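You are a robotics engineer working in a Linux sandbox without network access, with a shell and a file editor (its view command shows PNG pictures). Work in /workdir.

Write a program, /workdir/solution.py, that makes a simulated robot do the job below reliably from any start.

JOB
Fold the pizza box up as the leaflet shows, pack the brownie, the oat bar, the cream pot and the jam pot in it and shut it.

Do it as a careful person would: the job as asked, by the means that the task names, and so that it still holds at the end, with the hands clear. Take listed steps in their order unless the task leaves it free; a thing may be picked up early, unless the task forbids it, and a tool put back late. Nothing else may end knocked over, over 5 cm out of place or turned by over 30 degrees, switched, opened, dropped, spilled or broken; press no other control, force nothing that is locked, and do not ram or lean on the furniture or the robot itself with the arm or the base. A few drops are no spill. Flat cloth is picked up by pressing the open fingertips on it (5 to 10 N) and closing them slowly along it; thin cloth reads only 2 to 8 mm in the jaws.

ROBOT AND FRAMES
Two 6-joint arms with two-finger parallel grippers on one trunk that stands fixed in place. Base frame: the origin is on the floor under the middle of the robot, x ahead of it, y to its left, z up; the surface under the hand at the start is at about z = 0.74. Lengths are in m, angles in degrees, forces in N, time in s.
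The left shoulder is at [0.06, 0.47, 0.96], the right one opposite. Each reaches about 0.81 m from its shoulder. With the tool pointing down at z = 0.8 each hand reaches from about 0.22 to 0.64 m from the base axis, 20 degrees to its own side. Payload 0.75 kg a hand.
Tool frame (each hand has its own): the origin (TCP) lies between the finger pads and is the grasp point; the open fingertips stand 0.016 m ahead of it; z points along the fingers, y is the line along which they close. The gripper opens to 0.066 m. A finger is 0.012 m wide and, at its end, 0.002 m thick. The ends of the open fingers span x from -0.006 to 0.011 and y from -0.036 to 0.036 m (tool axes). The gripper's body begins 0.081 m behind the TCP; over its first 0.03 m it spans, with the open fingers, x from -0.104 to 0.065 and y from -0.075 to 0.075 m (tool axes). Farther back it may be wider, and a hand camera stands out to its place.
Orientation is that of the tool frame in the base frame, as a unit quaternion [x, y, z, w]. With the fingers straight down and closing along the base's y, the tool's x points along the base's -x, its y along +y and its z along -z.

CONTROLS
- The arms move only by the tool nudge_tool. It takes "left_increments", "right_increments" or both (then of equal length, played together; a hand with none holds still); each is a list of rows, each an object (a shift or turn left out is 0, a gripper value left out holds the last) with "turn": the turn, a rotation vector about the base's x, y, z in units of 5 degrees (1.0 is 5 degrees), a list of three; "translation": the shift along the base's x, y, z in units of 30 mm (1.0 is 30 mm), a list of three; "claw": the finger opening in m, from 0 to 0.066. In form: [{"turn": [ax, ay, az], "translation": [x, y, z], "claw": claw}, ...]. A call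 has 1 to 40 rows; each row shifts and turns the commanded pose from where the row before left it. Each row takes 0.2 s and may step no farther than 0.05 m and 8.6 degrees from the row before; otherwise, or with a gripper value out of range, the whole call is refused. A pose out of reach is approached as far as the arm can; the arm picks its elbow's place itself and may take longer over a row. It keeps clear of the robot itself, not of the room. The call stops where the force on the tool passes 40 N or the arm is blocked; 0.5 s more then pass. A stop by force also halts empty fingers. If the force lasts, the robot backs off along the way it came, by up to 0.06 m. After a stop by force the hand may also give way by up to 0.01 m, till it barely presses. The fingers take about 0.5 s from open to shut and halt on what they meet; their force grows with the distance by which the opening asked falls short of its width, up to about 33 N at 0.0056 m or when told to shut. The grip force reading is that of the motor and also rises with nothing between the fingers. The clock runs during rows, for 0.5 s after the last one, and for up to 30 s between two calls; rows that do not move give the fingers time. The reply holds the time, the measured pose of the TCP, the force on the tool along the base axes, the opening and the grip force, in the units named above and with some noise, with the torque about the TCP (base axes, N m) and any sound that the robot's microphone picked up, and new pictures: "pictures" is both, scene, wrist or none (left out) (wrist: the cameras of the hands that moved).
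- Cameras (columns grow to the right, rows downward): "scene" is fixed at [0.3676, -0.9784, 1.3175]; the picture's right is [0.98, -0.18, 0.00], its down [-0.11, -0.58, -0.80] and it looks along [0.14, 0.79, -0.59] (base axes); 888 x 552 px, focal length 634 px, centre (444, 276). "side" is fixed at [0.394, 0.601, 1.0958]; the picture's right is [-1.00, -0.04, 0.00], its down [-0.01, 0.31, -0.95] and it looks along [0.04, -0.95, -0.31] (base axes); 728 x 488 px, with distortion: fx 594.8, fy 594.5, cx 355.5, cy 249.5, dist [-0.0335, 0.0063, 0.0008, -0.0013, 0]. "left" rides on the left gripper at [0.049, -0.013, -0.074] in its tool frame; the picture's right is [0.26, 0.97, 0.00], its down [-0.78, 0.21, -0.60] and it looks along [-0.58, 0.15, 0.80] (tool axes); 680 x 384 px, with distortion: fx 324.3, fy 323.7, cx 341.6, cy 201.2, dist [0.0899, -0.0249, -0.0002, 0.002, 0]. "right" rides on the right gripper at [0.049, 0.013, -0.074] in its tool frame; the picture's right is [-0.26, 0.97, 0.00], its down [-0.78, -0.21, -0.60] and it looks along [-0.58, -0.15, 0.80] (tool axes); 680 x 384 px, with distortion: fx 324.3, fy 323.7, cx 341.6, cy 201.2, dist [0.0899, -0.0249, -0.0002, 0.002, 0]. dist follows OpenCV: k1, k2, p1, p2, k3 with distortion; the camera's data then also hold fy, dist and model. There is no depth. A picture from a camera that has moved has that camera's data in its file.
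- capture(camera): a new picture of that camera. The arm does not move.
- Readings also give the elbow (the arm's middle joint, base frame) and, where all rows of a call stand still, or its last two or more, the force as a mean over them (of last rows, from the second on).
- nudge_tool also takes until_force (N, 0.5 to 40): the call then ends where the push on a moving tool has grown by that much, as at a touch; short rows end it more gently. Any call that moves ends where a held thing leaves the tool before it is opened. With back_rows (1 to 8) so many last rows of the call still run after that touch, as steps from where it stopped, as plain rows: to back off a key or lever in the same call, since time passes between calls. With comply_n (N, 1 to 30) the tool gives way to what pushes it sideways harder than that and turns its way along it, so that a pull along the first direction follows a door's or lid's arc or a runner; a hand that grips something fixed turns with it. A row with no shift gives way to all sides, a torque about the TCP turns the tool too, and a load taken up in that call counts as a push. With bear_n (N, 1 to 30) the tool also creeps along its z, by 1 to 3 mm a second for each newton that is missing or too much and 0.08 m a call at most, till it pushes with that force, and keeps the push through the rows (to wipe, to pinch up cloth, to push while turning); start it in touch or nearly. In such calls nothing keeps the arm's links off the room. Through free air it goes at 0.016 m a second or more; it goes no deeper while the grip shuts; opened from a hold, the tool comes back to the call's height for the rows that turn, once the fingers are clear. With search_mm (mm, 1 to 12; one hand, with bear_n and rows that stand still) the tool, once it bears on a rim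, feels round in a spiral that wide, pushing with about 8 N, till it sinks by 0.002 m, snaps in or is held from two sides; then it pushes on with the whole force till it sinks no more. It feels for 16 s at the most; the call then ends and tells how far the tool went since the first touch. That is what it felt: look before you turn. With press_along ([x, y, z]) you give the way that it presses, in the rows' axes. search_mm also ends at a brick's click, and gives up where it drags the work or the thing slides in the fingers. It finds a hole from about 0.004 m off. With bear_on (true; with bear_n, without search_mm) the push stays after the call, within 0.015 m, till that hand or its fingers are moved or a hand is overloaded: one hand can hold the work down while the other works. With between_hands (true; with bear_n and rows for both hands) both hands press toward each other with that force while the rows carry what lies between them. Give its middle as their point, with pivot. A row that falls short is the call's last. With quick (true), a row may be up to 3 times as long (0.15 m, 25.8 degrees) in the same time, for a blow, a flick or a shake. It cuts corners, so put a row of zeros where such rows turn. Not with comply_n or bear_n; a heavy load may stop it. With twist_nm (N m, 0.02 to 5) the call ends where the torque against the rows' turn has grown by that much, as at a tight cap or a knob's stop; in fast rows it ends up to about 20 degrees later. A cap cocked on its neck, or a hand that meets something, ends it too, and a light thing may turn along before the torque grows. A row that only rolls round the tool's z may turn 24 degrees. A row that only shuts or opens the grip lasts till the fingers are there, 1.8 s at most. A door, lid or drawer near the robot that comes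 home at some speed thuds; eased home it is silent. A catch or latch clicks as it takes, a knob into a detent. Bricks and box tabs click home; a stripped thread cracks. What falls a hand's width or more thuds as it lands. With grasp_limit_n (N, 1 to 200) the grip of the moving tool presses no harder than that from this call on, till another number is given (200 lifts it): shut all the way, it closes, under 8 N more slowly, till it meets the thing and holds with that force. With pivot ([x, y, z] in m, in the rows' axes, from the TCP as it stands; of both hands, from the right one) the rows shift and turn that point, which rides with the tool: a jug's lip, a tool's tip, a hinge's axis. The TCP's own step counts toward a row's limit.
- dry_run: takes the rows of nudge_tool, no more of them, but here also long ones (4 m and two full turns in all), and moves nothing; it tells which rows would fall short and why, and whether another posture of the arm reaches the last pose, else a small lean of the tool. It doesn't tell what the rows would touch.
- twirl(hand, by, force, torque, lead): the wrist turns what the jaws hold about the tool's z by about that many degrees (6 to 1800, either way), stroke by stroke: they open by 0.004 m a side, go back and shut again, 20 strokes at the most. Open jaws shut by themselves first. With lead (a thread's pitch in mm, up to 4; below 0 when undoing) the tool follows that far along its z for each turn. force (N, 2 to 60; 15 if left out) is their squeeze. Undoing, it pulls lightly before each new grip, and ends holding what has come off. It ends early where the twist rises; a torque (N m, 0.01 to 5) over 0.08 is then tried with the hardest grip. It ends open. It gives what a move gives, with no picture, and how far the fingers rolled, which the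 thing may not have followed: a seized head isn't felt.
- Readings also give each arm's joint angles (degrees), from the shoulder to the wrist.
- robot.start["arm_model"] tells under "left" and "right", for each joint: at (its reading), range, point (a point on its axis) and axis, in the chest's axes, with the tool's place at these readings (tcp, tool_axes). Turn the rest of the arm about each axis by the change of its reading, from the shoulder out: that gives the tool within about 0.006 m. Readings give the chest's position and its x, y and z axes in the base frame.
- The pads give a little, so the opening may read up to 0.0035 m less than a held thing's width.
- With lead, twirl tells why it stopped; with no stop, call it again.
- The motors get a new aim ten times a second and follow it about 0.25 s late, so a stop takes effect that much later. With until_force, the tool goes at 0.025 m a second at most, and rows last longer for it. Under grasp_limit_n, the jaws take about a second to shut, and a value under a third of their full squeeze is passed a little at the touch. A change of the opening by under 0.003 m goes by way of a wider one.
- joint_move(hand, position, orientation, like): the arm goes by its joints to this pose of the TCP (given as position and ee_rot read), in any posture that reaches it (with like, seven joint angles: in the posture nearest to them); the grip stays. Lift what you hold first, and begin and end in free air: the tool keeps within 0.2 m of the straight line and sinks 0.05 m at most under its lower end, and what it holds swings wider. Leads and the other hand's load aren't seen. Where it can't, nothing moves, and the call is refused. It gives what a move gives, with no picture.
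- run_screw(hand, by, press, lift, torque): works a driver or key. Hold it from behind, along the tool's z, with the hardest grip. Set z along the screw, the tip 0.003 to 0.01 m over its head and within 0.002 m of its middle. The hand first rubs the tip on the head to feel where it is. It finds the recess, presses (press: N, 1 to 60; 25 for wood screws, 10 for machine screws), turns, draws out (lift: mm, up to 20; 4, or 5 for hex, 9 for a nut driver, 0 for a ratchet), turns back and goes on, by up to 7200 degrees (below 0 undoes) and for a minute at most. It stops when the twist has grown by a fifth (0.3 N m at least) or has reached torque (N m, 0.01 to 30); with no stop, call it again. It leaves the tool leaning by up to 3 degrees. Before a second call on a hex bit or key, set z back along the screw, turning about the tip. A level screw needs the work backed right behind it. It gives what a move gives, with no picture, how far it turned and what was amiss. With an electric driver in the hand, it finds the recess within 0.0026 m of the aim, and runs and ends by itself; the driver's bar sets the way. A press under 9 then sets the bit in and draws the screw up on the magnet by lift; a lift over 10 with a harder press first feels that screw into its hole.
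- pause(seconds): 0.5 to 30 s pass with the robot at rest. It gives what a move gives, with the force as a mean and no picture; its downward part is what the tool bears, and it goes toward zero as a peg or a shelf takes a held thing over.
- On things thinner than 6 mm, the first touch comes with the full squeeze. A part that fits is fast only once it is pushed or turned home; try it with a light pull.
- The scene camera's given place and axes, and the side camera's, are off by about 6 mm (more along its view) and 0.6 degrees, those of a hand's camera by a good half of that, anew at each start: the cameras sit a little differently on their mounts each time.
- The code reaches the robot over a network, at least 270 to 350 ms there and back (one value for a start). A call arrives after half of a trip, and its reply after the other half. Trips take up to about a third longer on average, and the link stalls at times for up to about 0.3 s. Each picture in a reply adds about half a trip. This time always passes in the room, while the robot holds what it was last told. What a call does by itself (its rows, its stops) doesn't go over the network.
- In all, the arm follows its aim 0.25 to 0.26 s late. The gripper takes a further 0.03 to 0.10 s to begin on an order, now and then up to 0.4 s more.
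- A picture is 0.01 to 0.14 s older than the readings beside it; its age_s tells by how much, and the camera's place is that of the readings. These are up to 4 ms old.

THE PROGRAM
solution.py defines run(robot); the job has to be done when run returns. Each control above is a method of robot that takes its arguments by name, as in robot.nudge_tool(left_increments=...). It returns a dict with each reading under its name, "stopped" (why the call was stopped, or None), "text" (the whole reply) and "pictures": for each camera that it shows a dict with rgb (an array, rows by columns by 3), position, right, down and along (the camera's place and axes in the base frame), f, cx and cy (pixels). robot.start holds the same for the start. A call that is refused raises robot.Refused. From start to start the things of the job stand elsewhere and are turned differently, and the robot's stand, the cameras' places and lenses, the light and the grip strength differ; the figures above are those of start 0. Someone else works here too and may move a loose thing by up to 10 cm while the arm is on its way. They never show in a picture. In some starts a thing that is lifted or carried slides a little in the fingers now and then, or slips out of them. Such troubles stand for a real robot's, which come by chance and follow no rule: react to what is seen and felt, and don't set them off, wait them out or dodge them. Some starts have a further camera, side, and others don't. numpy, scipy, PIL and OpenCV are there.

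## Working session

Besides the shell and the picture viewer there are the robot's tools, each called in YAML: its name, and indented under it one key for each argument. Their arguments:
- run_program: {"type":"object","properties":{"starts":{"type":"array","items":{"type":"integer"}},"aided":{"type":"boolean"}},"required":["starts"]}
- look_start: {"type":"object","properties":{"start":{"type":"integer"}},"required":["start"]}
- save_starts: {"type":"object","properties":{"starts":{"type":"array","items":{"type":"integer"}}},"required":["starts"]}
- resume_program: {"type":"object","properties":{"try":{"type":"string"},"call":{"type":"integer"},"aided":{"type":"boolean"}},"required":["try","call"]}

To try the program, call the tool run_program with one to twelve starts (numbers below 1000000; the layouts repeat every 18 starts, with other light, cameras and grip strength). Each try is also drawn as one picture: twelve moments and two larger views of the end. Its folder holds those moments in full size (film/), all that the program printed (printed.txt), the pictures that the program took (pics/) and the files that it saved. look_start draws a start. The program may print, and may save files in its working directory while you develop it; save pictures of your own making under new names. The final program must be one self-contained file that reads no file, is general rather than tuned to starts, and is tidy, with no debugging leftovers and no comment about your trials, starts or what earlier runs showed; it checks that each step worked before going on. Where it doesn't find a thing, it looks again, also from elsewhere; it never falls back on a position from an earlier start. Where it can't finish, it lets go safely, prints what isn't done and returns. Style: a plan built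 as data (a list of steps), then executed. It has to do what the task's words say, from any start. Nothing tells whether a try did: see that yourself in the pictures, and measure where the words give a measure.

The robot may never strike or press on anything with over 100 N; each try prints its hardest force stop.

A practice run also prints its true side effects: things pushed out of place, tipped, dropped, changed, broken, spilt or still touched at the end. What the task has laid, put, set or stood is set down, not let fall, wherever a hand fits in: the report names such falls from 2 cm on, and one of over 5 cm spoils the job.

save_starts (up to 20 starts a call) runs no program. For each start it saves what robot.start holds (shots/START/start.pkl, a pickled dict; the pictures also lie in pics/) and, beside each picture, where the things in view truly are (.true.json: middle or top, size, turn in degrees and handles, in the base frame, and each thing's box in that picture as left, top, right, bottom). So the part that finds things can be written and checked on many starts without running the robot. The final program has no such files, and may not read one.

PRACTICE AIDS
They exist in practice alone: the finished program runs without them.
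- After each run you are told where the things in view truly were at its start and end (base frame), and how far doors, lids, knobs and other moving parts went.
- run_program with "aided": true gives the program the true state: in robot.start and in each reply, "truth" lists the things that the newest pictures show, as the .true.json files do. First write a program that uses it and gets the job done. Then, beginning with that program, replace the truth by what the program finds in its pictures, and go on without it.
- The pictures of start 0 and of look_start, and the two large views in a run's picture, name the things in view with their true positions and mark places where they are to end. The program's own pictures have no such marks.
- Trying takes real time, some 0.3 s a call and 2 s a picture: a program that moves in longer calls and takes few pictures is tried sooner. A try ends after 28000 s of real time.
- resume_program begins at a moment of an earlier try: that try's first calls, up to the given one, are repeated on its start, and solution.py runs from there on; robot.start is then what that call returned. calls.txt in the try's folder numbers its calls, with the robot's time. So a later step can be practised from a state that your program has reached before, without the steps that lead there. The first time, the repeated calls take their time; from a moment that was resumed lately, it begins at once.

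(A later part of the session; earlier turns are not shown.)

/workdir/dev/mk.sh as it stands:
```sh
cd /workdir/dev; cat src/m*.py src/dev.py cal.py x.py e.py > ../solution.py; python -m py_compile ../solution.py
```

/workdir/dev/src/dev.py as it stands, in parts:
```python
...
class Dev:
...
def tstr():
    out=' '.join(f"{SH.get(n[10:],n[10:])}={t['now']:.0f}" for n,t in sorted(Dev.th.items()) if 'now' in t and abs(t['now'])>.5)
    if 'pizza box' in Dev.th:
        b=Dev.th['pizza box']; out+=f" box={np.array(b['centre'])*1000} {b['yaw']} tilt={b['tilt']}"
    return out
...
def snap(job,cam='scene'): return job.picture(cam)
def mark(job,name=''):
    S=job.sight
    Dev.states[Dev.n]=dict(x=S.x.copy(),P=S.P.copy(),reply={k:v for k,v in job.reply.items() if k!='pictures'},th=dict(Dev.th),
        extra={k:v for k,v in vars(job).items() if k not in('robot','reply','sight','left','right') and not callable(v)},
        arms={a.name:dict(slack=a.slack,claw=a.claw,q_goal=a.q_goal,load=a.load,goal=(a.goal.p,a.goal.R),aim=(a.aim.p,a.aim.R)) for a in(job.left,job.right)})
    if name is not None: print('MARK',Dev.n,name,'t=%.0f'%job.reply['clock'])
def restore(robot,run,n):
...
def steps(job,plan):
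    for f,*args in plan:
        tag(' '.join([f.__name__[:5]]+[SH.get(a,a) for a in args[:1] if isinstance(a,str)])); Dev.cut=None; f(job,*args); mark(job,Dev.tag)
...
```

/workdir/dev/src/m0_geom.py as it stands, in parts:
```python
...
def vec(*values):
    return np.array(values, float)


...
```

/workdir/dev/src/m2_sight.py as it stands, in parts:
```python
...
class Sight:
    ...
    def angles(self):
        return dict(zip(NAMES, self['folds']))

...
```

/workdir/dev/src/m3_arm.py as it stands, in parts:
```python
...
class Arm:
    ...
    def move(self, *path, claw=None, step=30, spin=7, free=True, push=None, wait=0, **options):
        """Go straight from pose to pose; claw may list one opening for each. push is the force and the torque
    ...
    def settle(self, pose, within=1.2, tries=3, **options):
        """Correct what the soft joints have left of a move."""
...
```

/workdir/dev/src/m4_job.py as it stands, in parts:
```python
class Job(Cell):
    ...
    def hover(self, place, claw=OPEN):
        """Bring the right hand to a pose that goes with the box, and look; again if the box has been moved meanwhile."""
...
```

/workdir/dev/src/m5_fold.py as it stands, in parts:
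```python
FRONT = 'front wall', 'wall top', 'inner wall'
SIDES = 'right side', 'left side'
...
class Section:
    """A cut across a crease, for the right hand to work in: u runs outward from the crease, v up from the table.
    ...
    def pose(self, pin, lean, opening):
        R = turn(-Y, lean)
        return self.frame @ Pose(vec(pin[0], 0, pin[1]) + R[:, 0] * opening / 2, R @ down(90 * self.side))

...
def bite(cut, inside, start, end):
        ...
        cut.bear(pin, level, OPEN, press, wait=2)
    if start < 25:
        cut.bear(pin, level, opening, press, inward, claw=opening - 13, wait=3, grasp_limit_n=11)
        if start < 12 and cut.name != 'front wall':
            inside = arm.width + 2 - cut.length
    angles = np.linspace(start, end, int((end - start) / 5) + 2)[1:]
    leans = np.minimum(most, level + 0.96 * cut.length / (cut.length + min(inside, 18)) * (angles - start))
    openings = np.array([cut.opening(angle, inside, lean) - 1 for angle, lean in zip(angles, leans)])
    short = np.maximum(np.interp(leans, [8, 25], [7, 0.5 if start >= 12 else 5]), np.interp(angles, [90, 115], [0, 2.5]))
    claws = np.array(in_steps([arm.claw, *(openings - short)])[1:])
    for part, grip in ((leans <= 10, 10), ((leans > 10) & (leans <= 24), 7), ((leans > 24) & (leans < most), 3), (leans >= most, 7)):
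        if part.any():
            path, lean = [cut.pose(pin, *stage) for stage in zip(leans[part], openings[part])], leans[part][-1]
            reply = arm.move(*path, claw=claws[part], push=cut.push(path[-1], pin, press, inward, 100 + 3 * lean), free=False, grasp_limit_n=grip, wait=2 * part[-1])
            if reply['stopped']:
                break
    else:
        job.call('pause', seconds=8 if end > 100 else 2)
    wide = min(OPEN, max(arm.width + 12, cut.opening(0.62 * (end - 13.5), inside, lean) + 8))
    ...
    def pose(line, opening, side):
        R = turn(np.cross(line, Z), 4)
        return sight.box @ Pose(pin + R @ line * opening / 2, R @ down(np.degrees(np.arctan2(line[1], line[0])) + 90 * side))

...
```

```bash
cd /workdir/runs; head -c -2700 057_start0/printed.txt | cut -c1-170 | head -40
```

```text
331 fold FW r in[-4.8  3.5] out[51.4  1.9] F=[15. -7. 25.] slid=-0 q4=-3,56 w=56.2 g=10   FW=0.0 WT=1.6 IW=90.0
332 fold FW r in[-5.4  3.5] out[50.1 10.1] F=[16. -8. 23.] slid=-0 q4=5,47 w=55.9 g=8   FW=9.3 WT=2.6 IW=90.2
333 fold FW r in[-5.3  3.7] out[46.5 22.4] F=[14. -8. 24.] slid=-1 q4=25,36 w=55.1 g=6   FW=23.6 WT=3.7 IW=90.2
334 fold FW r in[-6.3  4.6] out[27.8 35.4] F=[ 4. -3. 24.] slid=-9 q4=77,37 w=45.9 g=0   FW=22.4 WT=3.6 IW=105.1
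336 fold FW r in[-6.   4.6] out[36.4 42.8] F=[-8.  7. 15.] slid=-9 q4=75,37 w=57.0 g=0   FW=15.5 WT=1.4 IW=93.9
  see 339 fold FW  FW=17/16 RS=84/84 LS=80/81 box=[ 415. -278.  173.] e=[-0.3 -0.3] t=663
345 fold FW r in[-15.3   3.6] out[46.1  3.1] F=[14. -8. 20.] slid=-2 q4=-2,52 w=61.4 g=9   FW=16.6 WT=1.4 IW=82.5
346 fold FW r in[-15.5   3.5] out[44.4 10.6] F=[13. -8. 20.] slid=-2 q4=6,45 w=60.3 g=8   FW=25.9 WT=1.4 IW=82.5
347 fold FW r in[-15.2   4. ] out[38.2 24.6] F=[10. -7. 22.] slid=-2 q4=30,34 w=57.3 g=5   FW=45.1 WT=1.4 IW=82.5
348 fold FW r in[-14.7   4.7] out[24.2 36.6] F=[0. 0. 3.] slid=-8 q4=72,36 w=50.3 g=0 stopped in row 5 (right hand): the held thing left the tool; the commanded pose   FW
349 fold FW r in[-15.2   4.5] out[33.1 43.2] F=[-10.   8.  18.] slid=-8 q4=69,36 w=61.8 g=0   FW=33.5 WT=1.5 IW=82.6
  see 352 fold FW  FW=33/32 RS=82/82 LS=78/79 box=[ 412. -286.  173.] e=[-0.6  0.3] t=686
358 fold FW r in[-18.4   3.5] out[31.3 11.4] F=[ 12. -10.  23.] slid=-0 q4=9,42 w=50.3 g=0   FW=56.0 
```

```bash
cd /workdir/dev; python - <<'E'
p='src/m5_fold.py'; s=open(p).read()
s=s.replace("[7, 0.5 if start >= 12 else 5]","[7, 0.5 if start >= 12 else 7]")
s=s.replace("((leans > 24) & (leans < most), 3)","((leans > 24) & (leans < most), 4)")
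open(p,'w').write(s)
E
cat > x.py <<'E'
def hook_point(a,h,r):
    d=lambda t: vec(np.cos(np.radians(t)),np.sin(np.radians(t)))
    return vec(0,1.5)+50.1*d(a)+r*d(a+h)+1.5*d(a+h-90)
def roll_in(job,r=24,W=37):
    S=job.sight; arm=job.right; cut=Section(job,'front wall'); a,h=S.angles['front wall'],S.angles['inner wall']
    p0=hook_point(a,h,r); job.hover(lambda: cut.pose(p0+[0,35],0,W))
    arm.move(cut.pose(p0+[0,35],0,W),cut.pose(p0+[1,6],0,W),step=12,claw=W); arm.settle(cut.pose(p0+[1,3],0,W))
    Dev.loud=3; Dev.show=FRONT+('right front ear','left front ear')+SIDES
    for A,H in[(a+2,h+14),(a+12,h+22),(78,112),(87,120),(92,128)]:
        print('want',hook_point(A,H,r)); arm.move(cut.pose(hook_point(A,H,r),0,W),step=4,wait=1)
    mark(job,'swept')
    for tip,w in[((-20,36),30),((-19,34),23),((-17,30),18),((-14,26),14.5),((-11,22),11)]:
        arm.move(cut.pose(tip,0,w),claw=w-1,step=3,wait=1)
    arm.move(cut.pose((-8.5,19),0,10),claw=0,wait=4); mark(job,'squeezed')
    arm.move(arm.goal,claw=30,wait=3); Dev.loud=0
    arm.move(arm.goal+80*Z,step=12); snap(job); snap(job,'right'); print(tstr())
E
cat > e.py <<'E'
def main(robot):
    job=restore(robot,'057_start0',366)
    steps(job,[(roll_in,)])
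E
sh mk.sh
```

```text
(no output)
```

resume_program:
  try: "057_start0"
  call: 366
  aided: true

```text
start 0: the program ran to its end; ended at 741 s after 17 calls; force stops 0; side effects: snack box front is still touched; snack box inner is still touched; picture: runs/058_start0/film.png
truly, at the start (base frame, m): pizza box middle [0.462, -0.25, 0.741], turned 169.0 degrees; brownie middle [0.557, 0.09, 0.757], turned -98.0 degrees; pizza box inside top [0.462, -0.252, 0.743], turned 169.0 degrees; oat bar middle [0.535, 0.0, 0.755], turned -15.0 degrees; cream pot middle [0.449, 0.113, 0.755], turned -102.0 degrees; jam pot middle [0.431, 0.025, 0.755], turned -102.0 degrees; pizza box right side middle [0.356, -0.23, 0.741], turned to 0.0 degrees (shut 90.0, open 0.0); pizza box right front ear middle [0.378, -0.116, 0.741], turned to -0.0 degrees (shut 90.0, open 0.0); pizza box front wall middle [0.484, -0.139, 0.741], turned to -0.0 degrees (shut 90.0, open 0.0); pizza box wall top middle [0.488, -0.114, 0.741], turned to 0.0 degrees (shut 90.0, open 0.0); pizza box right back ear middle [0.335, -0.34, 0.741], turned to 0.0 degrees (shut 90.0, open 0.0); pizza box back wall middle [0.441, -0.361, 0.741], turned to -0.0 degrees (shut 90.0, open 0.0); pizza box inner wall middle [0.493, -0.09, 0.741], turned to 0.0 degrees (shut 90.0, open 0.0); snack tray middle [0.494, 0.057, 0.742], turned -102.0 degrees; pizza box left side middle [0.569, -0.27, 0.741], turned to 0.0 degrees (shut 90.0, open 0.0); pizza box left front ear middle [0.59, -0.157, 0.741], turned to -0.0 degrees (shut 90.0, open 0.0)
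truly, at the end (base frame, m): pizza box middle [0.411, -0.281, 0.813], turned 173.0 degrees; brownie middle [0.557, 0.09, 0.757], turned -98.0 degrees; pizza box inside top [0.411, -0.283, 0.815], turned 173.0 degrees; oat bar middle [0.535, 0.0, 0.755], turned -15.0 degrees; cream pot middle [0.449, 0.113, 0.755], turned -102.0 degrees; jam pot middle [0.431, 0.025, 0.755], turned -102.0 degrees; pizza box front wall middle [0.422, -0.188, 0.837], turned to 82.0 degrees (shut 90.0, open 0.0); pizza box inner wall middle [0.421, -0.204, 0.852], turned to 112.4 degrees (shut 90.0, open 0.0); pizza box wall top middle [0.423, -0.186, 0.862], turned to 20.0 degrees (shut 90.0, open 0.0); pizza box left front ear middle [0.481, -0.201, 0.837], turned to 89.1 degrees (shut 90.0, open 0.0); pizza box right front ear middle [0.362, -0.187, 0.837], turned to 89.0 degrees (shut 90.0, open 0.0); pizza box left side middle [0.498, -0.292, 0.834], turned to 89.7 degrees (shut 90.0, open 0.0); pizza box right side middle [0.325, -0.272, 0.835], turned to 89.6 degrees (shut 90.0, open 0.0); pizza box left back ear middle [0.463, -0.382, 0.832], turned to 78.1 degrees (shut 90.0, open 0.0); pizza box right back ear middle [0.338, -0.369, 0.833], turned to 74.3 degrees (shut 90.0, open 0.0); pizza box back wall middle [0.398, -0.394, 0.81], turned to -1.5 degrees (shut 90.0, open 0.0)
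truly, parts that move: pizza box right side turns from 90 (shut) to 0 (open) degrees: 0 at the start, 0 to 89.6 on the way, 89.6 at the end; pizza box right front ear turns from 90 (shut) to 0 (open) degrees: -0 at the start, -0 to 124.5 on the way, 89 at the end; pizza box front wall turns from 90 (shut) to 0 (open) degrees: -0 at the start, -0 to 94.5 on the way, 82 at the end; pizza box wall top turns from 90 (shut) to 0 (open) degrees: 0 at the start, 0 to 41.7 on the way, 20 at the end; pizza box right back ear turns from 90 (shut) to 0 (open) degrees: 0 at the start, 0 to 75 on the way, 74.3 at the end; pizza box back wall turns from 90 (shut) to 0 (open) degrees: -0 at the start, -1.5 to -0 on the way, -1.5 at the end; pizza box inner wall turns from 90 (shut) to 0 (open) degrees: 0 at the start, 0 to 137.5 on the way, 112.4 at the end; pizza box left side turns from 90 (shut) to 0 (open) degrees: 0 at the start, 0 to 90 on the way, 89.7 at the end
want [ 7.7 54.9]
369 roll_ r in[ 8.1 55. ] out[45.1 55. ] F=[ 2. -2.  3.] slid=1 q4=-1,59 w=37.0 g=0   FW=53.1 WT=2.2 IW=99.4 RFE=79.9 LFE=78.1 RS=80.0 LS=77.5
want [-2.7 52.2]
370 roll_ r in[-1.3 53. ] out[35.7 53.1] F=[ 8. -6.  2.] slid=-0 q4=-1,57 w=37.0 g=0   FW=61.8 WT=3.0 IW=103.4 RFE=82.6 LFE=89.6 RS=80.0 LS=77.6
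want [-13.5  47.8]
371 roll_ r in[-13.2  50.8] out[23.8 50.9] F=[ 6. -4.  3.] slid=-0 q4=-1,56 w=37.0 g=0   FW=75.2 WT=3.1 IW=103.5 RFE=94.1 LFE=107.4 RS=80.9 LS=80.9
want [-19.4  42. ]
372 roll_ r in[-20.1  41.3] out[16.9 41.1] F=[ 2. -1.  6.] slid=-0 q4=-2,54 w=37.0 g=0   FW=83.2 WT=5.2 IW=116.3 RFE=88.6 LFE=89.1 RS=85.7 LS=89.6
want [-21.1  37.3]
373 roll_ r in[-22.1  37.3] out[14.9 37.3] F=[ 1. -1.  6.] slid=-0 q4=-2,53 w=37.0 g=0   FW=85.0 WT=5.3 IW=121.5 RFE=89.0 LFE=89.2 RS=86.8 LS=89.5
MARK 373 swept t=724
374 roll_ r in[-20.9  33.4] out[ 8.3 33.4] F=[ 3. -4.  4.] slid=3 q4=-2,52 w=29.2 g=1   FW=85.6 WT=5.6 IW=124.7 RFE=89.1 LFE=89.3 RS=87.7 LS=89.5
375 roll_ r in[-17.1  33.3] out[ 3.6 33.3] F=[ 4. -3. -0.] slid=2 q4=-2,52 w=20.7 g=2   FW=88.8 WT=5.7 IW=132.5 RFE=89.5 LFE=89.5 RS=88.0 LS=89.5
376 roll_ r in[-16.   32.4] out[ 0.6 32.5] F=[-1.  3.  6.] slid=-0 q4=-1,52 w=16.6 g=7   FW=90.5 WT=8.2 IW=137.5 RFE=89.9 LFE=89.9 RS=88.3 LS=89.2
377 roll_ r in[-14.1  30.9] out[ 1.1 30.9] F=[-5.  5. 14.] slid=-0 q4=-2,52 w=15.2 g=9   FW=90.6 WT=14.4 IW=136.8 RFE=89.9 LFE=90.0 RS=88.8 LS=89.2
378 roll_ r in[-9.8 29.7] out[ 3.5 29.8] F=[-9.  9. 22.] slid=2 q4=-2,51 w=13.3 g=17   FW=90.6 WT=25.4 IW=133.6 RFE=89.9 LFE=89.9 RS=89.2 LS=89.6
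379 roll_ r in[-5.7 27.2] out[ 4.7 27.3] F=[-11.   8.  27.] slid=3 q4=-2,50 w=10.4 g=33   FW=90.7 WT=41.7 IW=128.5 RFE=90.0 LFE=90.0 RS=89.6 LS=90.0
MARK 379 squeezed t=736
380 roll_ r in[-19.3   6.4] out[11.8  6.2] F=[-3.  3.  4.] slid=8 q4=-2,50 w=31.1 g=4   FW=82.8 WT=19.4 IW=114.2 RFE=89.1 LFE=89.1 RS=89.6 LS=89.7
BW=-2 FW=82 IW=112 LBE=78 LFE=89 LS=90 RBE=74 RFE=89 RS=90 WT=20 box=[ 411. -282.  813.] 173.0 tilt=1
MARK 383 roll_ t=740
END BW=-2 FW=82 IW=112 LBE=78 LFE=89 LS=90 RBE=74 RFE=89 RS=90 WT=20 box=[ 411. -282.  813.] 173.0 tilt=1
```

```bash
cd /workdir/dev; ls -la . src; cat mk.sh; wc -l src/*.py x.py e.py cal.py; cat src/m0_geom.py src/m1_card.py
```

```text
.:
total 14508
drwxr-xr-x 3 agent agent    4096 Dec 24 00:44 .
drwxr-xr-x 8 agent agent    4096 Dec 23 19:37 ..
-rw-r--r-- 1 agent agent 1851155 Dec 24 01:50 a.png
-rw-r--r-- 1 agent agent 2856729 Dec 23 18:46 all0.png
-rw-r--r-- 1 agent agent 2798315 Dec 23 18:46 all1.png
-rw-r--r-- 1 agent agent     974 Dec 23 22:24 an1.py
-rw-r--r-- 1 agent agent    1193 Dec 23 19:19 an14.py
-rw-r--r-- 1 agent agent    1191 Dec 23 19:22 an14b.py
-rw-r--r-- 1 agent agent     694 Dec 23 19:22 an14c.py
-rw-r--r-- 1 agent agent     693 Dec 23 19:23 an14d.py
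-rw-r--r-- 1 agent agent    2502 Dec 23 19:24 an14e.py
-rw-r--r-- 1 agent agent     656 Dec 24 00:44 an2.py
-rw-r--r-- 1 agent agent  507433 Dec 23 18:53 b.png
-rw-r--r-- 1 agent agent       1 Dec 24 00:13 cal.py
-rw-r--r-- 1 agent agent      85 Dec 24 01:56 e.py
-rw-r--r-- 1 agent agent    1087 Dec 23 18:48 e1.py
-rw-r--r-- 1 agent agent  395318 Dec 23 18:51 f00.png
-rw-r--r-- 1 agent agent  383909 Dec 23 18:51 f04.png
-rw-r--r-- 1 agent agent  392664 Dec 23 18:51 f05.png
-rw-r--r-- 1 agent agent  381739 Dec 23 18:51 f06.png
-rw-r--r-- 1 agent agent  395858 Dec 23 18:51 f07.png
-rw-r--r-- 1 agent agent  387614 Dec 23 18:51 f08.png
-rw-r--r-- 1 agent agent  377391 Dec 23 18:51 f09.png
-rw-r--r-- 1 agent agent  405729 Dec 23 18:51 f10.png
-rw-r--r-- 1 agent agent  405888 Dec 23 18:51 f11.png
-rw-r--r-- 1 agent agent  382711 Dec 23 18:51 f12.png
-rw-r--r-- 1 agent agent  405959 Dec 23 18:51 f13.png
-rw-r--r-- 1 agent agent  393146 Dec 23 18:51 f14.png
-rw-r--r-- 1 agent agent  371816 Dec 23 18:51 f15.png
-rw-r--r-- 1 agent agent  366343 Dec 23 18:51 f16.png
-rw-r--r-- 1 agent agent    3877 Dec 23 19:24 fit0.py
-rw-r--r-- 1 agent agent    1259 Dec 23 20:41 g1.py
-rw-r--r-- 1 agent agent    1141 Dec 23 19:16 kin.py
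-rw-r--r-- 1 agent agent    8768 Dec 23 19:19 lag0.npy
-rw-r--r-- 1 agent agent    8768 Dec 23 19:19 lag13.npy
-rw-r--r-- 1 agent agent    8768 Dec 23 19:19 lag7.npy
-rw-r--r-- 1 agent agent    2359 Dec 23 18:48 lib0.py
-rw-r--r-- 1 agent agent    5489 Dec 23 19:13 lib1.py
-rw-r--r-- 1 agent agent  370174 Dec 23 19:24 meas0.pkl
-rw-r--r-- 1 agent agent  365060 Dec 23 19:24 meas13.pkl
-rw-r--r-- 1 agent agent  362254 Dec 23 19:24 meas7.pkl
-rw-r--r-- 1 agent agent     113 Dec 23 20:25 mk.sh
-rw-r--r-- 1 agent agent     760 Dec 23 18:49 mont.py
-rw-r--r-- 1 agent agent     690 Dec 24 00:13 off.py
-rw-r--r-- 1 agent agent    2138 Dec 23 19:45 old_m4.py
-rw-r--r-- 1 agent agent    4415 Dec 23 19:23 pnp0.pkl
-rw-r--r-- 1 agent agent    1170 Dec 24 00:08 reach.py
drwxr-xr-x 2 agent agent    4096 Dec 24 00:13 src
-rw-r--r-- 1 agent agent     343 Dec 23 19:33 t1.py
-rw-r--r-- 1 agent agent    1840 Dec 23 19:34 t2.py
-rw-r--r-- 1 agent agent     760 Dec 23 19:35 t3.py
-rw-r--r-- 1 agent agent    1479 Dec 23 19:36 t4.py
-rw-r--r-- 1 agent agent     805 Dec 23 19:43 t5.py
-rw-r--r-- 1 agent agent    1153 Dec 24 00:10 t6.py
-rw-r--r-- 1 agent agent     322 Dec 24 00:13 t7.py
-rw-r--r-- 1 agent agent   10862 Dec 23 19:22 tau0.npz
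-rw-r--r-- 1 agent agent   10862 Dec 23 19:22 tau13.npz
-rw-r--r-- 1 agent agent   10862 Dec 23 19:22 tau7.npz
-rw-r--r-- 1 agent agent     646 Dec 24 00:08 top.py
-rw-r--r-- 1 agent agent    1268 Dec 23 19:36 tv.py
-rw-r--r-- 1 agent agent     840 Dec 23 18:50 util.py
-rw-r--r-- 1 agent agent    1353 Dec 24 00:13 v.py
-rw-r--r-- 1 agent agent    1081 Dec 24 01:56 x.py
-rw-r--r-- 1 agent agent    8213 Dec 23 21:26 x_old.py
-rw-r--r-- 1 agent agent    8247 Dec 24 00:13 x_old2.py

src:
total 76
drwxr-xr-x 2 agent agent  4096 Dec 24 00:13 .
drwxr-xr-x 3 agent agent  4096 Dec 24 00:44 ..
-rw-r--r-- 1 agent agent  5324 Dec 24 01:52 dev.py
-rw-r--r-- 1 agent agent  3688 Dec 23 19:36 m0_geom.py
-rw-r--r-- 1 agent agent  5140 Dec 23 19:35 m1_card.py
-rw-r--r-- 1 agent agent 18300 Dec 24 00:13 m2_sight.py
-rw-r--r-- 1 agent agent  6559 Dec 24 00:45 m3_arm.py
-rw-r--r-- 1 agent agent  3114 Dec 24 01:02 m4_job.py
-rw-r--r-- 1 agent agent 13004 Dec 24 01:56 m5_fold.py
cd /workdir/dev; cat src/m*.py src/dev.py cal.py x.py e.py > ../solution.py; python -m py_compile ../solution.py
   79 src/dev.py
  107 src/m0_geom.py
  105 src/m1_card.py
  324 src/m2_sight.py
  137 src/m3_arm.py
   63 src/m4_job.py
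  256 src/m5_fold.py
   16 x.py
    3 e.py
    1 cal.py
 1091 total
"""Fold a pizza box blank, pack four snacks in it and shut it.

Lengths are in mm and angles in degrees. The box frame lies on the table under the middle of
the box's floor: x toward its right side, y toward its lid, z up.
"""
import cv2
import numpy as np
from scipy.ndimage import map_coordinates
from scipy.spatial.transform import Rotation

X, Y, Z = np.eye(3)
TIP = np.array([3.2, 0, 16])
OPEN = 66.0


class Trouble(Exception):
    """A step could not be finished."""


def vec(*values):
    return np.array(values, float)


def unit(v):
    return v / np.linalg.norm(v, axis=-1, keepdims=True)


def turn(axis, angle):
    return cv2.Rodrigues(np.radians(angle) * np.asarray(axis, float))[0]


def rotvec(R):
    return Rotation.from_matrix(R).as_rotvec(degrees=True)


def wrap(angle):
    return (angle + 180) % 360 - 180


class Pose:
    """A rigid placement; pose @ pose chains two, pose(points) carries points."""

    def __init__(self, p=(0, 0, 0), R=np.eye(3)):
        self.p, self.R = np.array(p, float), R

    def __matmul__(self, other):
        return Pose(self(other.p), self.R @ other.R)

    def __call__(self, points):
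        return np.asarray(points, float) @ self.R.T + self.p

    def __add__(self, shift):
        return Pose(self.p + shift, self.R)

    def inv(self):
        return Pose(-self.p @ self.R, self.R.T)

    def toward(self, other, share):
        return Pose(self.p + share * (other.p - self.p), turn(rotvec(other.R @ self.R.T), share) @ self.R)


def swing(point, axis, angle):
    """The turn about a line."""
    R = turn(axis, angle)
    return Pose(point - R @ point, R)


class Chain:
    """An arm's six joints, from the shoulder to the middle between the fingertips."""
    JOINTS = [0, 1, 3, 4, 5, 6]

    def __init__(self, model, chest):
        self.zero = np.array(model['at'])[self.JOINTS]
        self.range = np.array(model['range'])[self.JOINTS]
        self.points = chest(1000 * np.array(model['point'])[self.JOINTS])
        self.axes = unit(np.array(model['axis'])[self.JOINTS]) @ chest.R.T
        tool = Pose(1000 * np.array(model['tcp']), Rotation.from_matrix(np.array(model['tool_axes']).T).as_matrix())
        self.tool = chest @ tool @ Pose(TIP)

    def forward(self, q):
        """The fingertips' pose and each joint's axis and point."""
        R, p, axes, points = np.eye(3), np.zeros(3), np.empty((6, 3)), np.empty((6, 3))
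        for i in range(6):
            axes[i], points[i] = R @ self.axes[i], R @ self.points[i] + p
            R = R @ turn(self.axes[i], q[i] - self.zero[i])
            p = points[i] - R @ self.points[i]
        return Pose(p, R) @ self.tool, axes, points

    def inverse(self, pose, q):
        """The joint angles near q for a pose, and how far they miss it."""
        for _ in range(40):
            now, axes, points = self.forward(q)
            miss = np.r_[pose.p - now.p, 200 * np.radians(rotvec(pose.R @ now.R.T))]
            if np.linalg.norm(miss) < 0.02:
                break
            J = np.vstack([np.cross(axes, now.p - points).T, 200 * axes.T])
            step = np.degrees(J.T @ np.linalg.solve(J @ J.T + 10 * np.eye(6), miss))
            q = np.clip(q + step * min(1, 20 / np.abs(step).max()), *self.range.T)
        return q, np.linalg.norm(miss)

    def weight(self, q):
        """Roughly the torque that the arm's own weight puts on each joint, in N m."""
        pose, axes, points = self.forward(q)
        masses = [(0.9, pose(vec(15, 0, -136)), 6), (0.7, (points[2] + points[4]) / 2, 3), (1.2, (points[1] + points[2]) / 2, 2)]
        return sum(-0.00981 * kg * np.cross(axes, at - points)[:, 2] * (np.arange(6) < n) for kg, at, n in masses)


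CARD = 3.0


class Panel:
    """A convex piece of the blank, as it lies flat, with the crease that joins it to its parent."""

    def __init__(self, parent, crease, out, outline):
        self.parent, self.out = parent, vec(*out, 0)
        self.crease, self.axis = vec(*crease, CARD / 2), np.cross(self.out, Z)
        self.outline = np.array(outline, float)
        along = np.roll(self.outline, -1, 0) - self.outline
        normals = unit(along[:, ::-1] * [1, -1])
        self.normals = normals * np.sign((self.outline[0] - self.outline.mean(0)) @ normals[0])
        self.planes = np.vstack([Z, -Z, np.c_[self.normals, np.zeros(len(normals))]])
        self.limits = np.r_[CARD, 0, (self.normals * self.outline).sum(1)]

    def covers(self, points):
        return (points[:, :2] @ self.normals.T <= self.limits[2:]).all(1)


def strip(y0, half0, y1, half1, x=0):
    return [(x - half0, y0), (x + half0, y0), (x + half1, y1), (x - half1, y1)]


def blank():
    panels = {
        'floor': Panel(None, (0, 0), (0, 1), strip(-91.5, 86.5, 91.5, 86.5)),
        'front wall': Panel('floor', (0, -91.5), (0, -1), strip(-91.5, 88, -134.6, 88)),
        'wall top': Panel('front wall', (0, -134.6), (0, -1), strip(-134.6, 83.5, -141.6, 83.5)),
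        'inner wall': Panel('wall top', (0, -141.6), (0, -1), strip(-141.6, 83.5, -182.3, 81.2)),
        'back wall': Panel('floor', (0, 91.5), (0, 1), strip(91.5, 87, 135.2, 87)),
        'lid': Panel('back wall', (0, 135.2), (0, 1), strip(135.2, 82.7, 308, 82.7)),
        'lid flap': Panel('lid', (0, 308.6), (0, 1), strip(308, 77.3, 342, 66))}
    for side, s in (('right', 1), ('left', -1)):
        for name, parent, crease, out, outline in [
                ('side', 'floor', (86.5, 0), (1, 0), [(86.5, -88), (129.8, -88), (129.8, 88), (86.5, 88)]),
                ('front ear', side + ' side', (0, -88), (0, -1), [(90, -88), (90, -143.8), (118, -143.8), (128, -123), (128, -88)]),
                ('back ear', side + ' side', (0, 88), (0, 1), [(90, 88), (90, 138.2), (118, 138.2), (128, 118), (128, 88)]),
                ('lid wing', 'lid', (81.5, 0), (1, 0), [(82.7, 139.5), (94.5, 144.4), (106.8, 159), (117.3, 178.6), (117.3, 287), (82.7, 301.2)]),
                ('tab', 'inner wall', (0, -182), (0, -1), strip(-182.3, 16.5, -185.2, 15, 48))]:
            panels[f'{side} {name}'] = Panel(parent, np.multiply(crease, [s, 1]), np.multiply(out, [s, 1]), np.multiply(outline, [s, 1]))
    return panels


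PANELS = blank()
NAMES = list(PANELS)
SLOTS = [Panel(None, (0, 0), (0, 1), strip(-86.8, 18, -82.4, 18, x)) for x in (-47.8, 47.8)]


def folded(angles):
    """Each panel's pose in the box frame."""
    poses = {'floor': Pose()}
    for name, panel in list(PANELS.items())[1:]:
        poses[name] = poses[panel.parent] @ swing(panel.crease, panel.axis, angles[name])
    return poses


def hangs_on(name, ancestor):
    return name is not None and (name == ancestor or hangs_on(PANELS[name].parent, ancestor))


def rim_points(panel, spacing):
    points, normals = [], []
    for a, b, normal in zip(panel.outline, np.roll(panel.outline, -1, 0), panel.normals):
        length = np.linalg.norm(b - a)
        if length > 8:
            for share in np.linspace(2.5 / length, 1 - 2.5 / length, max(2, round(length / spacing))):
                points.append([*(a + share * (b - a)), CARD])
                normals.append([*normal, 0])
    return np.reshape(points, (-1, 3)), np.reshape(normals, (-1, 3))


def cut_edges():
    """Points on the cut edges of both faces, in the flat blank: panel, place, direction, and whether in a slot."""
    parts = []
    for name, panel in [*PANELS.items(), *(('floor', slot) for slot in SLOTS)]:
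        points, normals = rim_points(panel, 5)
        slot = panel in SLOTS
        free = slot | ~np.any([other.covers(points + 0.5 * normals) for other in PANELS.values()], 0)
        for face in (points, points - CARD * Z)[:1 if slot else 2]:
            parts.append((np.full(free.sum(), NAMES.index(name)), face[free], np.cross(Z, normals[free]), np.full(free.sum(), slot)))
    return [np.concatenate(column) for column in zip(*parts)]


EDGE_PANEL, EDGE_POINT, EDGE_ALONG, EDGE_IN_SLOT = cut_edges()
OWNERS = np.array([[hangs_on(name, ancestor) for ancestor in NAMES] for name in NAMES])


def cast(poses, origin, rays):
    """For rays in the box frame: whether they first meet a white face, and how far away."""
    depth, white = np.full(len(rays), np.inf), np.zeros(len(rays), bool)
    for name, panel in PANELS.items():
        start, ways = poses[name].inv()(origin), rays @ poses[name].R
        rate = ways @ panel.planes.T + 1e-12
        reach = (panel.limits - panel.planes @ start) / rate
        entries = np.where(rate < 0, reach, -np.inf)
        enter = entries.max(1)
        hit = (enter > 0) & (enter < np.where(rate > 0, reach, np.inf).min(1)) & (enter < depth)
        face = entries[hit].argmax(1) < 2
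        if name == 'floor':
            face &= ~np.any([slot.covers(start + enter[hit, None] * ways[hit]) for slot in SLOTS], 0)
        depth[hit], white[hit] = enter[hit], face
    return white, depth
```

```bash
cd /workdir/dev; cat src/m3_arm.py src/m4_job.py
```

```text
FRICTION = vec(0.15, 0.75, 0.4, 0.1, 0.15, 0.15)
STIFFNESS = vec(2.2, 4.4, 4, 1.35, 2.5, 0.18)


def down(azimuth):
    """Fingers straight down, with the camera's side toward this azimuth."""
    return turn(Z, azimuth) @ np.diag([1.0, -1, -1])


class Arm:
    """Moves one hand's fingertips to true poses in the base frame, allowing for the joints' errors, friction and give."""

    def __init__(self, job, name):
        self.job, self.name, self.chain = job, name, job.sight.chains[name]
        self.slack = np.zeros(6)
        self.claw = 1000 * self.reading('gripper_width')
        self.anchor()

    def reading(self, name):
        return np.array(self.job.reply[f'{self.name}_{name}'])

    @property
    def q(self):
        tool = Pose(1000 * self.reading('position'), Rotation.from_quat(self.reading('ee_rot')).as_matrix())
        return self.chain.inverse(tool @ Pose(TIP), self.reading('joint angles')[Chain.JOINTS])[0]

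    @property
    def pose(self):
        return self.job.sight.hand(self.name, self.q)

    @property
    def width(self):
        return 1000 * float(self.reading('gripper_width'))

    def anchor(self):
        """Reckon the next move from where the hand has come to rest."""
        self.q_goal, self.goal, self.load = self.q, self.pose, np.zeros(6)
        self.aim = self.chain.forward(self.q_goal + FRICTION * self.slack)[0]

    def solve(self, pose, q=None):
        """The joint readings at which the fingertips have this pose, and how far they miss it."""
        sight, miss = self.job.sight, 0
        if q is None:
            way = pose.p - 200 * pose.R[:, 2] - self.chain.points[0]
            q = vec(np.degrees(np.arctan2(way[1], way[0])), 25, 80, 0, 70, 0)
            q[5] = rotvec(self.chain.forward(q)[0].R.T @ pose.R)[2]
        for _ in range(2):
            bend = sight.bend(self.name, q)
            q, miss = self.chain.inverse(pose + -sight[self.name + ' foot'], q + bend)
            q = q - bend
        return q, miss

    def rows_to(self, q, claw):
        """The rows that take the command on to these joint readings."""
        self.slack = np.clip(self.slack + (q - self.q_goal) / 0.12, -1, 1)
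        if self.load[2] < -10:
            self.slack[1] = max(self.slack[1], 0.2)
        pose, axes, points = self.chain.forward(q)
        give = (np.cross(axes, pose.p - points) @ self.load[:3] + axes @ self.load[3:]) / 1000 / STIFFNESS
        aim = self.chain.forward(q + FRICTION * self.slack + give)[0]
        shift, spin = aim(-TIP) - self.aim(-TIP), rotvec(aim.R @ self.aim.R.T)
        count = int(max(np.linalg.norm(shift) / 49, np.linalg.norm(spin) / 8.5)) + 1
        self.q_goal, self.aim = q, aim
        row = {'translation': (shift / count / 30).tolist(), 'turn': (spin / count / 5).tolist(), 'claw': float(np.clip(claw, 0, OPEN)) / 1000}
        return [row] * count

    def send(self, rows, free, **options):
        for first in range(0, len(rows), 40):
            reply = self.job.call('nudge_tool', **{self.name + '_increments': rows[first:first + 40]}, **options)
            if reply['stopped']:
                self.slack = np.zeros(6)
                break
        if free or reply['stopped']:
            self.anchor()
        return reply

    def move(self, *path, claw=None, step=30, spin=7, free=True, push=None, wait=0, **options):
        """Go straight from pose to pose; claw may list one opening for each. push is the force and the torque
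        (N mm, about the fingertips) to put on what the fingers touch; in touch it lasts till another is given."""
        rows, stops, start = [], [], self.load
        end = push if push is not None else np.zeros(6) if free else start
        for pose, self.claw in zip(path, np.broadcast_to(self.claw if claw is None else claw, len(path))):
            count = int(max(np.linalg.norm(pose.p - self.goal.p) / step, np.linalg.norm(rotvec(pose.R @ self.goal.R.T)) / spin)) + 1
            stops += [(self.goal.toward(pose, i / count), self.claw) for i in range(1, count + 1)]
            self.goal = pose
        stops += stops[-1:] * wait
        for i, (pose, opening) in enumerate(stops, 1):
            q, miss = self.solve(pose, self.q_goal)
            if miss > 6:
                raise Trouble(f'the {self.name} hand cannot reach {pose.p.round()}')
            self.load = start + (end - start) * min(1, i / min(3, len(stops)))
            rows += self.rows_to(q, opening)
        return self.send(rows, free, **options)

    def travel(self, pose, claw=None, height=850):
        """Go to a pose by the joints, through free air, with the fingertips at that height or higher on the way."""
        self.claw = self.claw if claw is None else claw
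        q, miss = self.solve(pose)
        if miss > 2:
            raise Trouble(f'the {self.name} hand cannot reach {pose.p.round()}')
        stops = [self.solve(self.goal + max(0, height - self.goal.p[2]) * Z, self.q_goal)[0], self.solve(pose + max(0, height - pose.p[2]) * Z, q)[0], q]
        rows, self.goal, self.load = [], pose, np.zeros(6)
        for stop in stops:
            start = self.q_goal
            count = int(np.max(np.abs(stop - start) / [5, 5, 5, 7, 7, 7.5]) + 0.9)
            for i in range(1, count + 1):
                rows += self.rows_to(start + (stop - start) * i / count, self.claw)
        return self.send(rows or self.rows_to(q, self.claw), True)

    def settle(self, pose, within=1.2, tries=3, **options):
        """Correct what the soft joints have left of a move."""
        for _ in range(tries):
            now = self.pose
            if np.linalg.norm(now.p - pose.p) < within and np.linalg.norm(rotvec(now.R @ pose.R.T)) < 0.6 * within:
                break
            self.move(pose, wait=1, **options)


class Cell:
    """The robot, its arms and what it has seen."""

    def __init__(self, robot):
        self.robot, self.reply = robot, robot.start
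        chest = Pose(1000 * np.array(self.reply['chest position']), np.array(self.reply['chest axes']).T)
        self.sight = Sight({hand: Chain(self.reply['arm_model'][hand], chest) for hand in ('right', 'left')})
        self.right, self.left = Arm(self, 'right'), Arm(self, 'left')

    def call(self, control, **arguments):
        reply = getattr(self.robot, control)(**arguments)
        self.reply = {**self.reply, **reply}
        return reply

    def picture(self, camera):
        data = self.call('capture', camera=camera)['pictures'][camera]
        return Picture(camera, data, None if camera == 'scene' else getattr(self, camera).q)


class Job(Cell):
    """The robot at work on the box."""
    edge = station = None

    def look(self, ranges=None, shift=6):
        """See where the box lies, and how the creases named stand within their ranges."""
        sight, ranges = self.sight, ranges or {}
        for attempt in range(3):
            scene = self.picture('scene')
            pictures = [scene, self.picture('right')]
            if sight.observe(pictures, ranges, shift):
                return
            if sight.find_box(scene, 130, 36, ~sight.moved(ranges).any(1)) and sight.observe(pictures, ranges, 3):
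                return
            self.right.travel(sight.box @ Pose([40, 120 * attempt, 230], down(0)), claw=OPEN)
        raise Trouble('the box cannot be made out')

    def hover(self, place, claw=OPEN):
        """Bring the right hand to a pose that goes with the box, and look; again if the box has been moved meanwhile."""
        for _ in range(3):
            pose = place()
            if np.linalg.norm(self.right.goal.p - pose.p) < 25 and np.linalg.norm(rotvec(self.right.goal.R @ pose.R.T)) < 8:
                return
            self.right.travel(pose, claw=claw)
            self.look(shift=2)
        raise Trouble('the box does not stay in its place')


def table_edge(sight, picture):
    """How far ahead the table's near edge lies: where its wood begins, to the right of the robot's middle."""
    xs, ys = np.meshgrid(np.arange(120, 420, 4), np.arange(-600, 100, 10))
    pixels = picture.project(sight.eye(picture).inv()(np.dstack([xs, ys, np.full(xs.shape, sight.box.p[2])])))
    u, v = np.moveaxis(np.clip(pixels, 0, picture.size - 1).astype(int), -1, 0)
    red, _, blue = np.moveaxis(cv2.blur(picture.rgb, (3, 3))[v, u].astype(float), -1, 0)
    wood = picture.shows(pixels) & (red > 1.45 * blue + 10) & (red > 0.3 * picture.bright)
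    share = wood.mean(0)
    return xs[0, np.argmax(share > 0.35 * share.max())]


def survey(job):
    """Find the blank, and learn the right arm's errors from pictures of it taken in several postures."""
    sight, arm = job.sight, job.right
    job.left.travel(Pose([300, 330, 1000], down(180)))
    for spot in ([330, -420, 1020], [300, -150, 1050], [350, -600, 1000]):
        arm.travel(Pose(spot, down(180)))
        scene = job.picture('scene')
        if sight.find_box(scene, 190, 54):
            break
    else:
        raise Trouble('the blank is not to be seen')
    job.edge = table_edge(sight, scene)
    for target, azimuth, lean, distance in [((0, 40), 0, (0, 0), 280), ((0, -80), 70, (0, 20), 200), ((0, 200), -70, (20, 0), 210), ((0, 130), 20, (0, -35), 200)]:
        R = sight.box.R @ turn([*lean, 0], 1) @ down(azimuth)
        pose = Pose(sight.box([*target, 0]) - R @ (distance * vec(-0.58, -0.15, 0.8) + vec(46, 13, -90)), R)
        while arm.solve(pose)[1] > 1 or arm.solve(pose)[0][2] < 40:
            pose += 20 * unit((arm.chain.points[0] - pose.p) * [1, 1, 0])
        arm.travel(pose)
        picture = job.picture('right')
        sight.see_fingers(picture)
        if not sight.update(picture):
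            job.look(shift=20)
```

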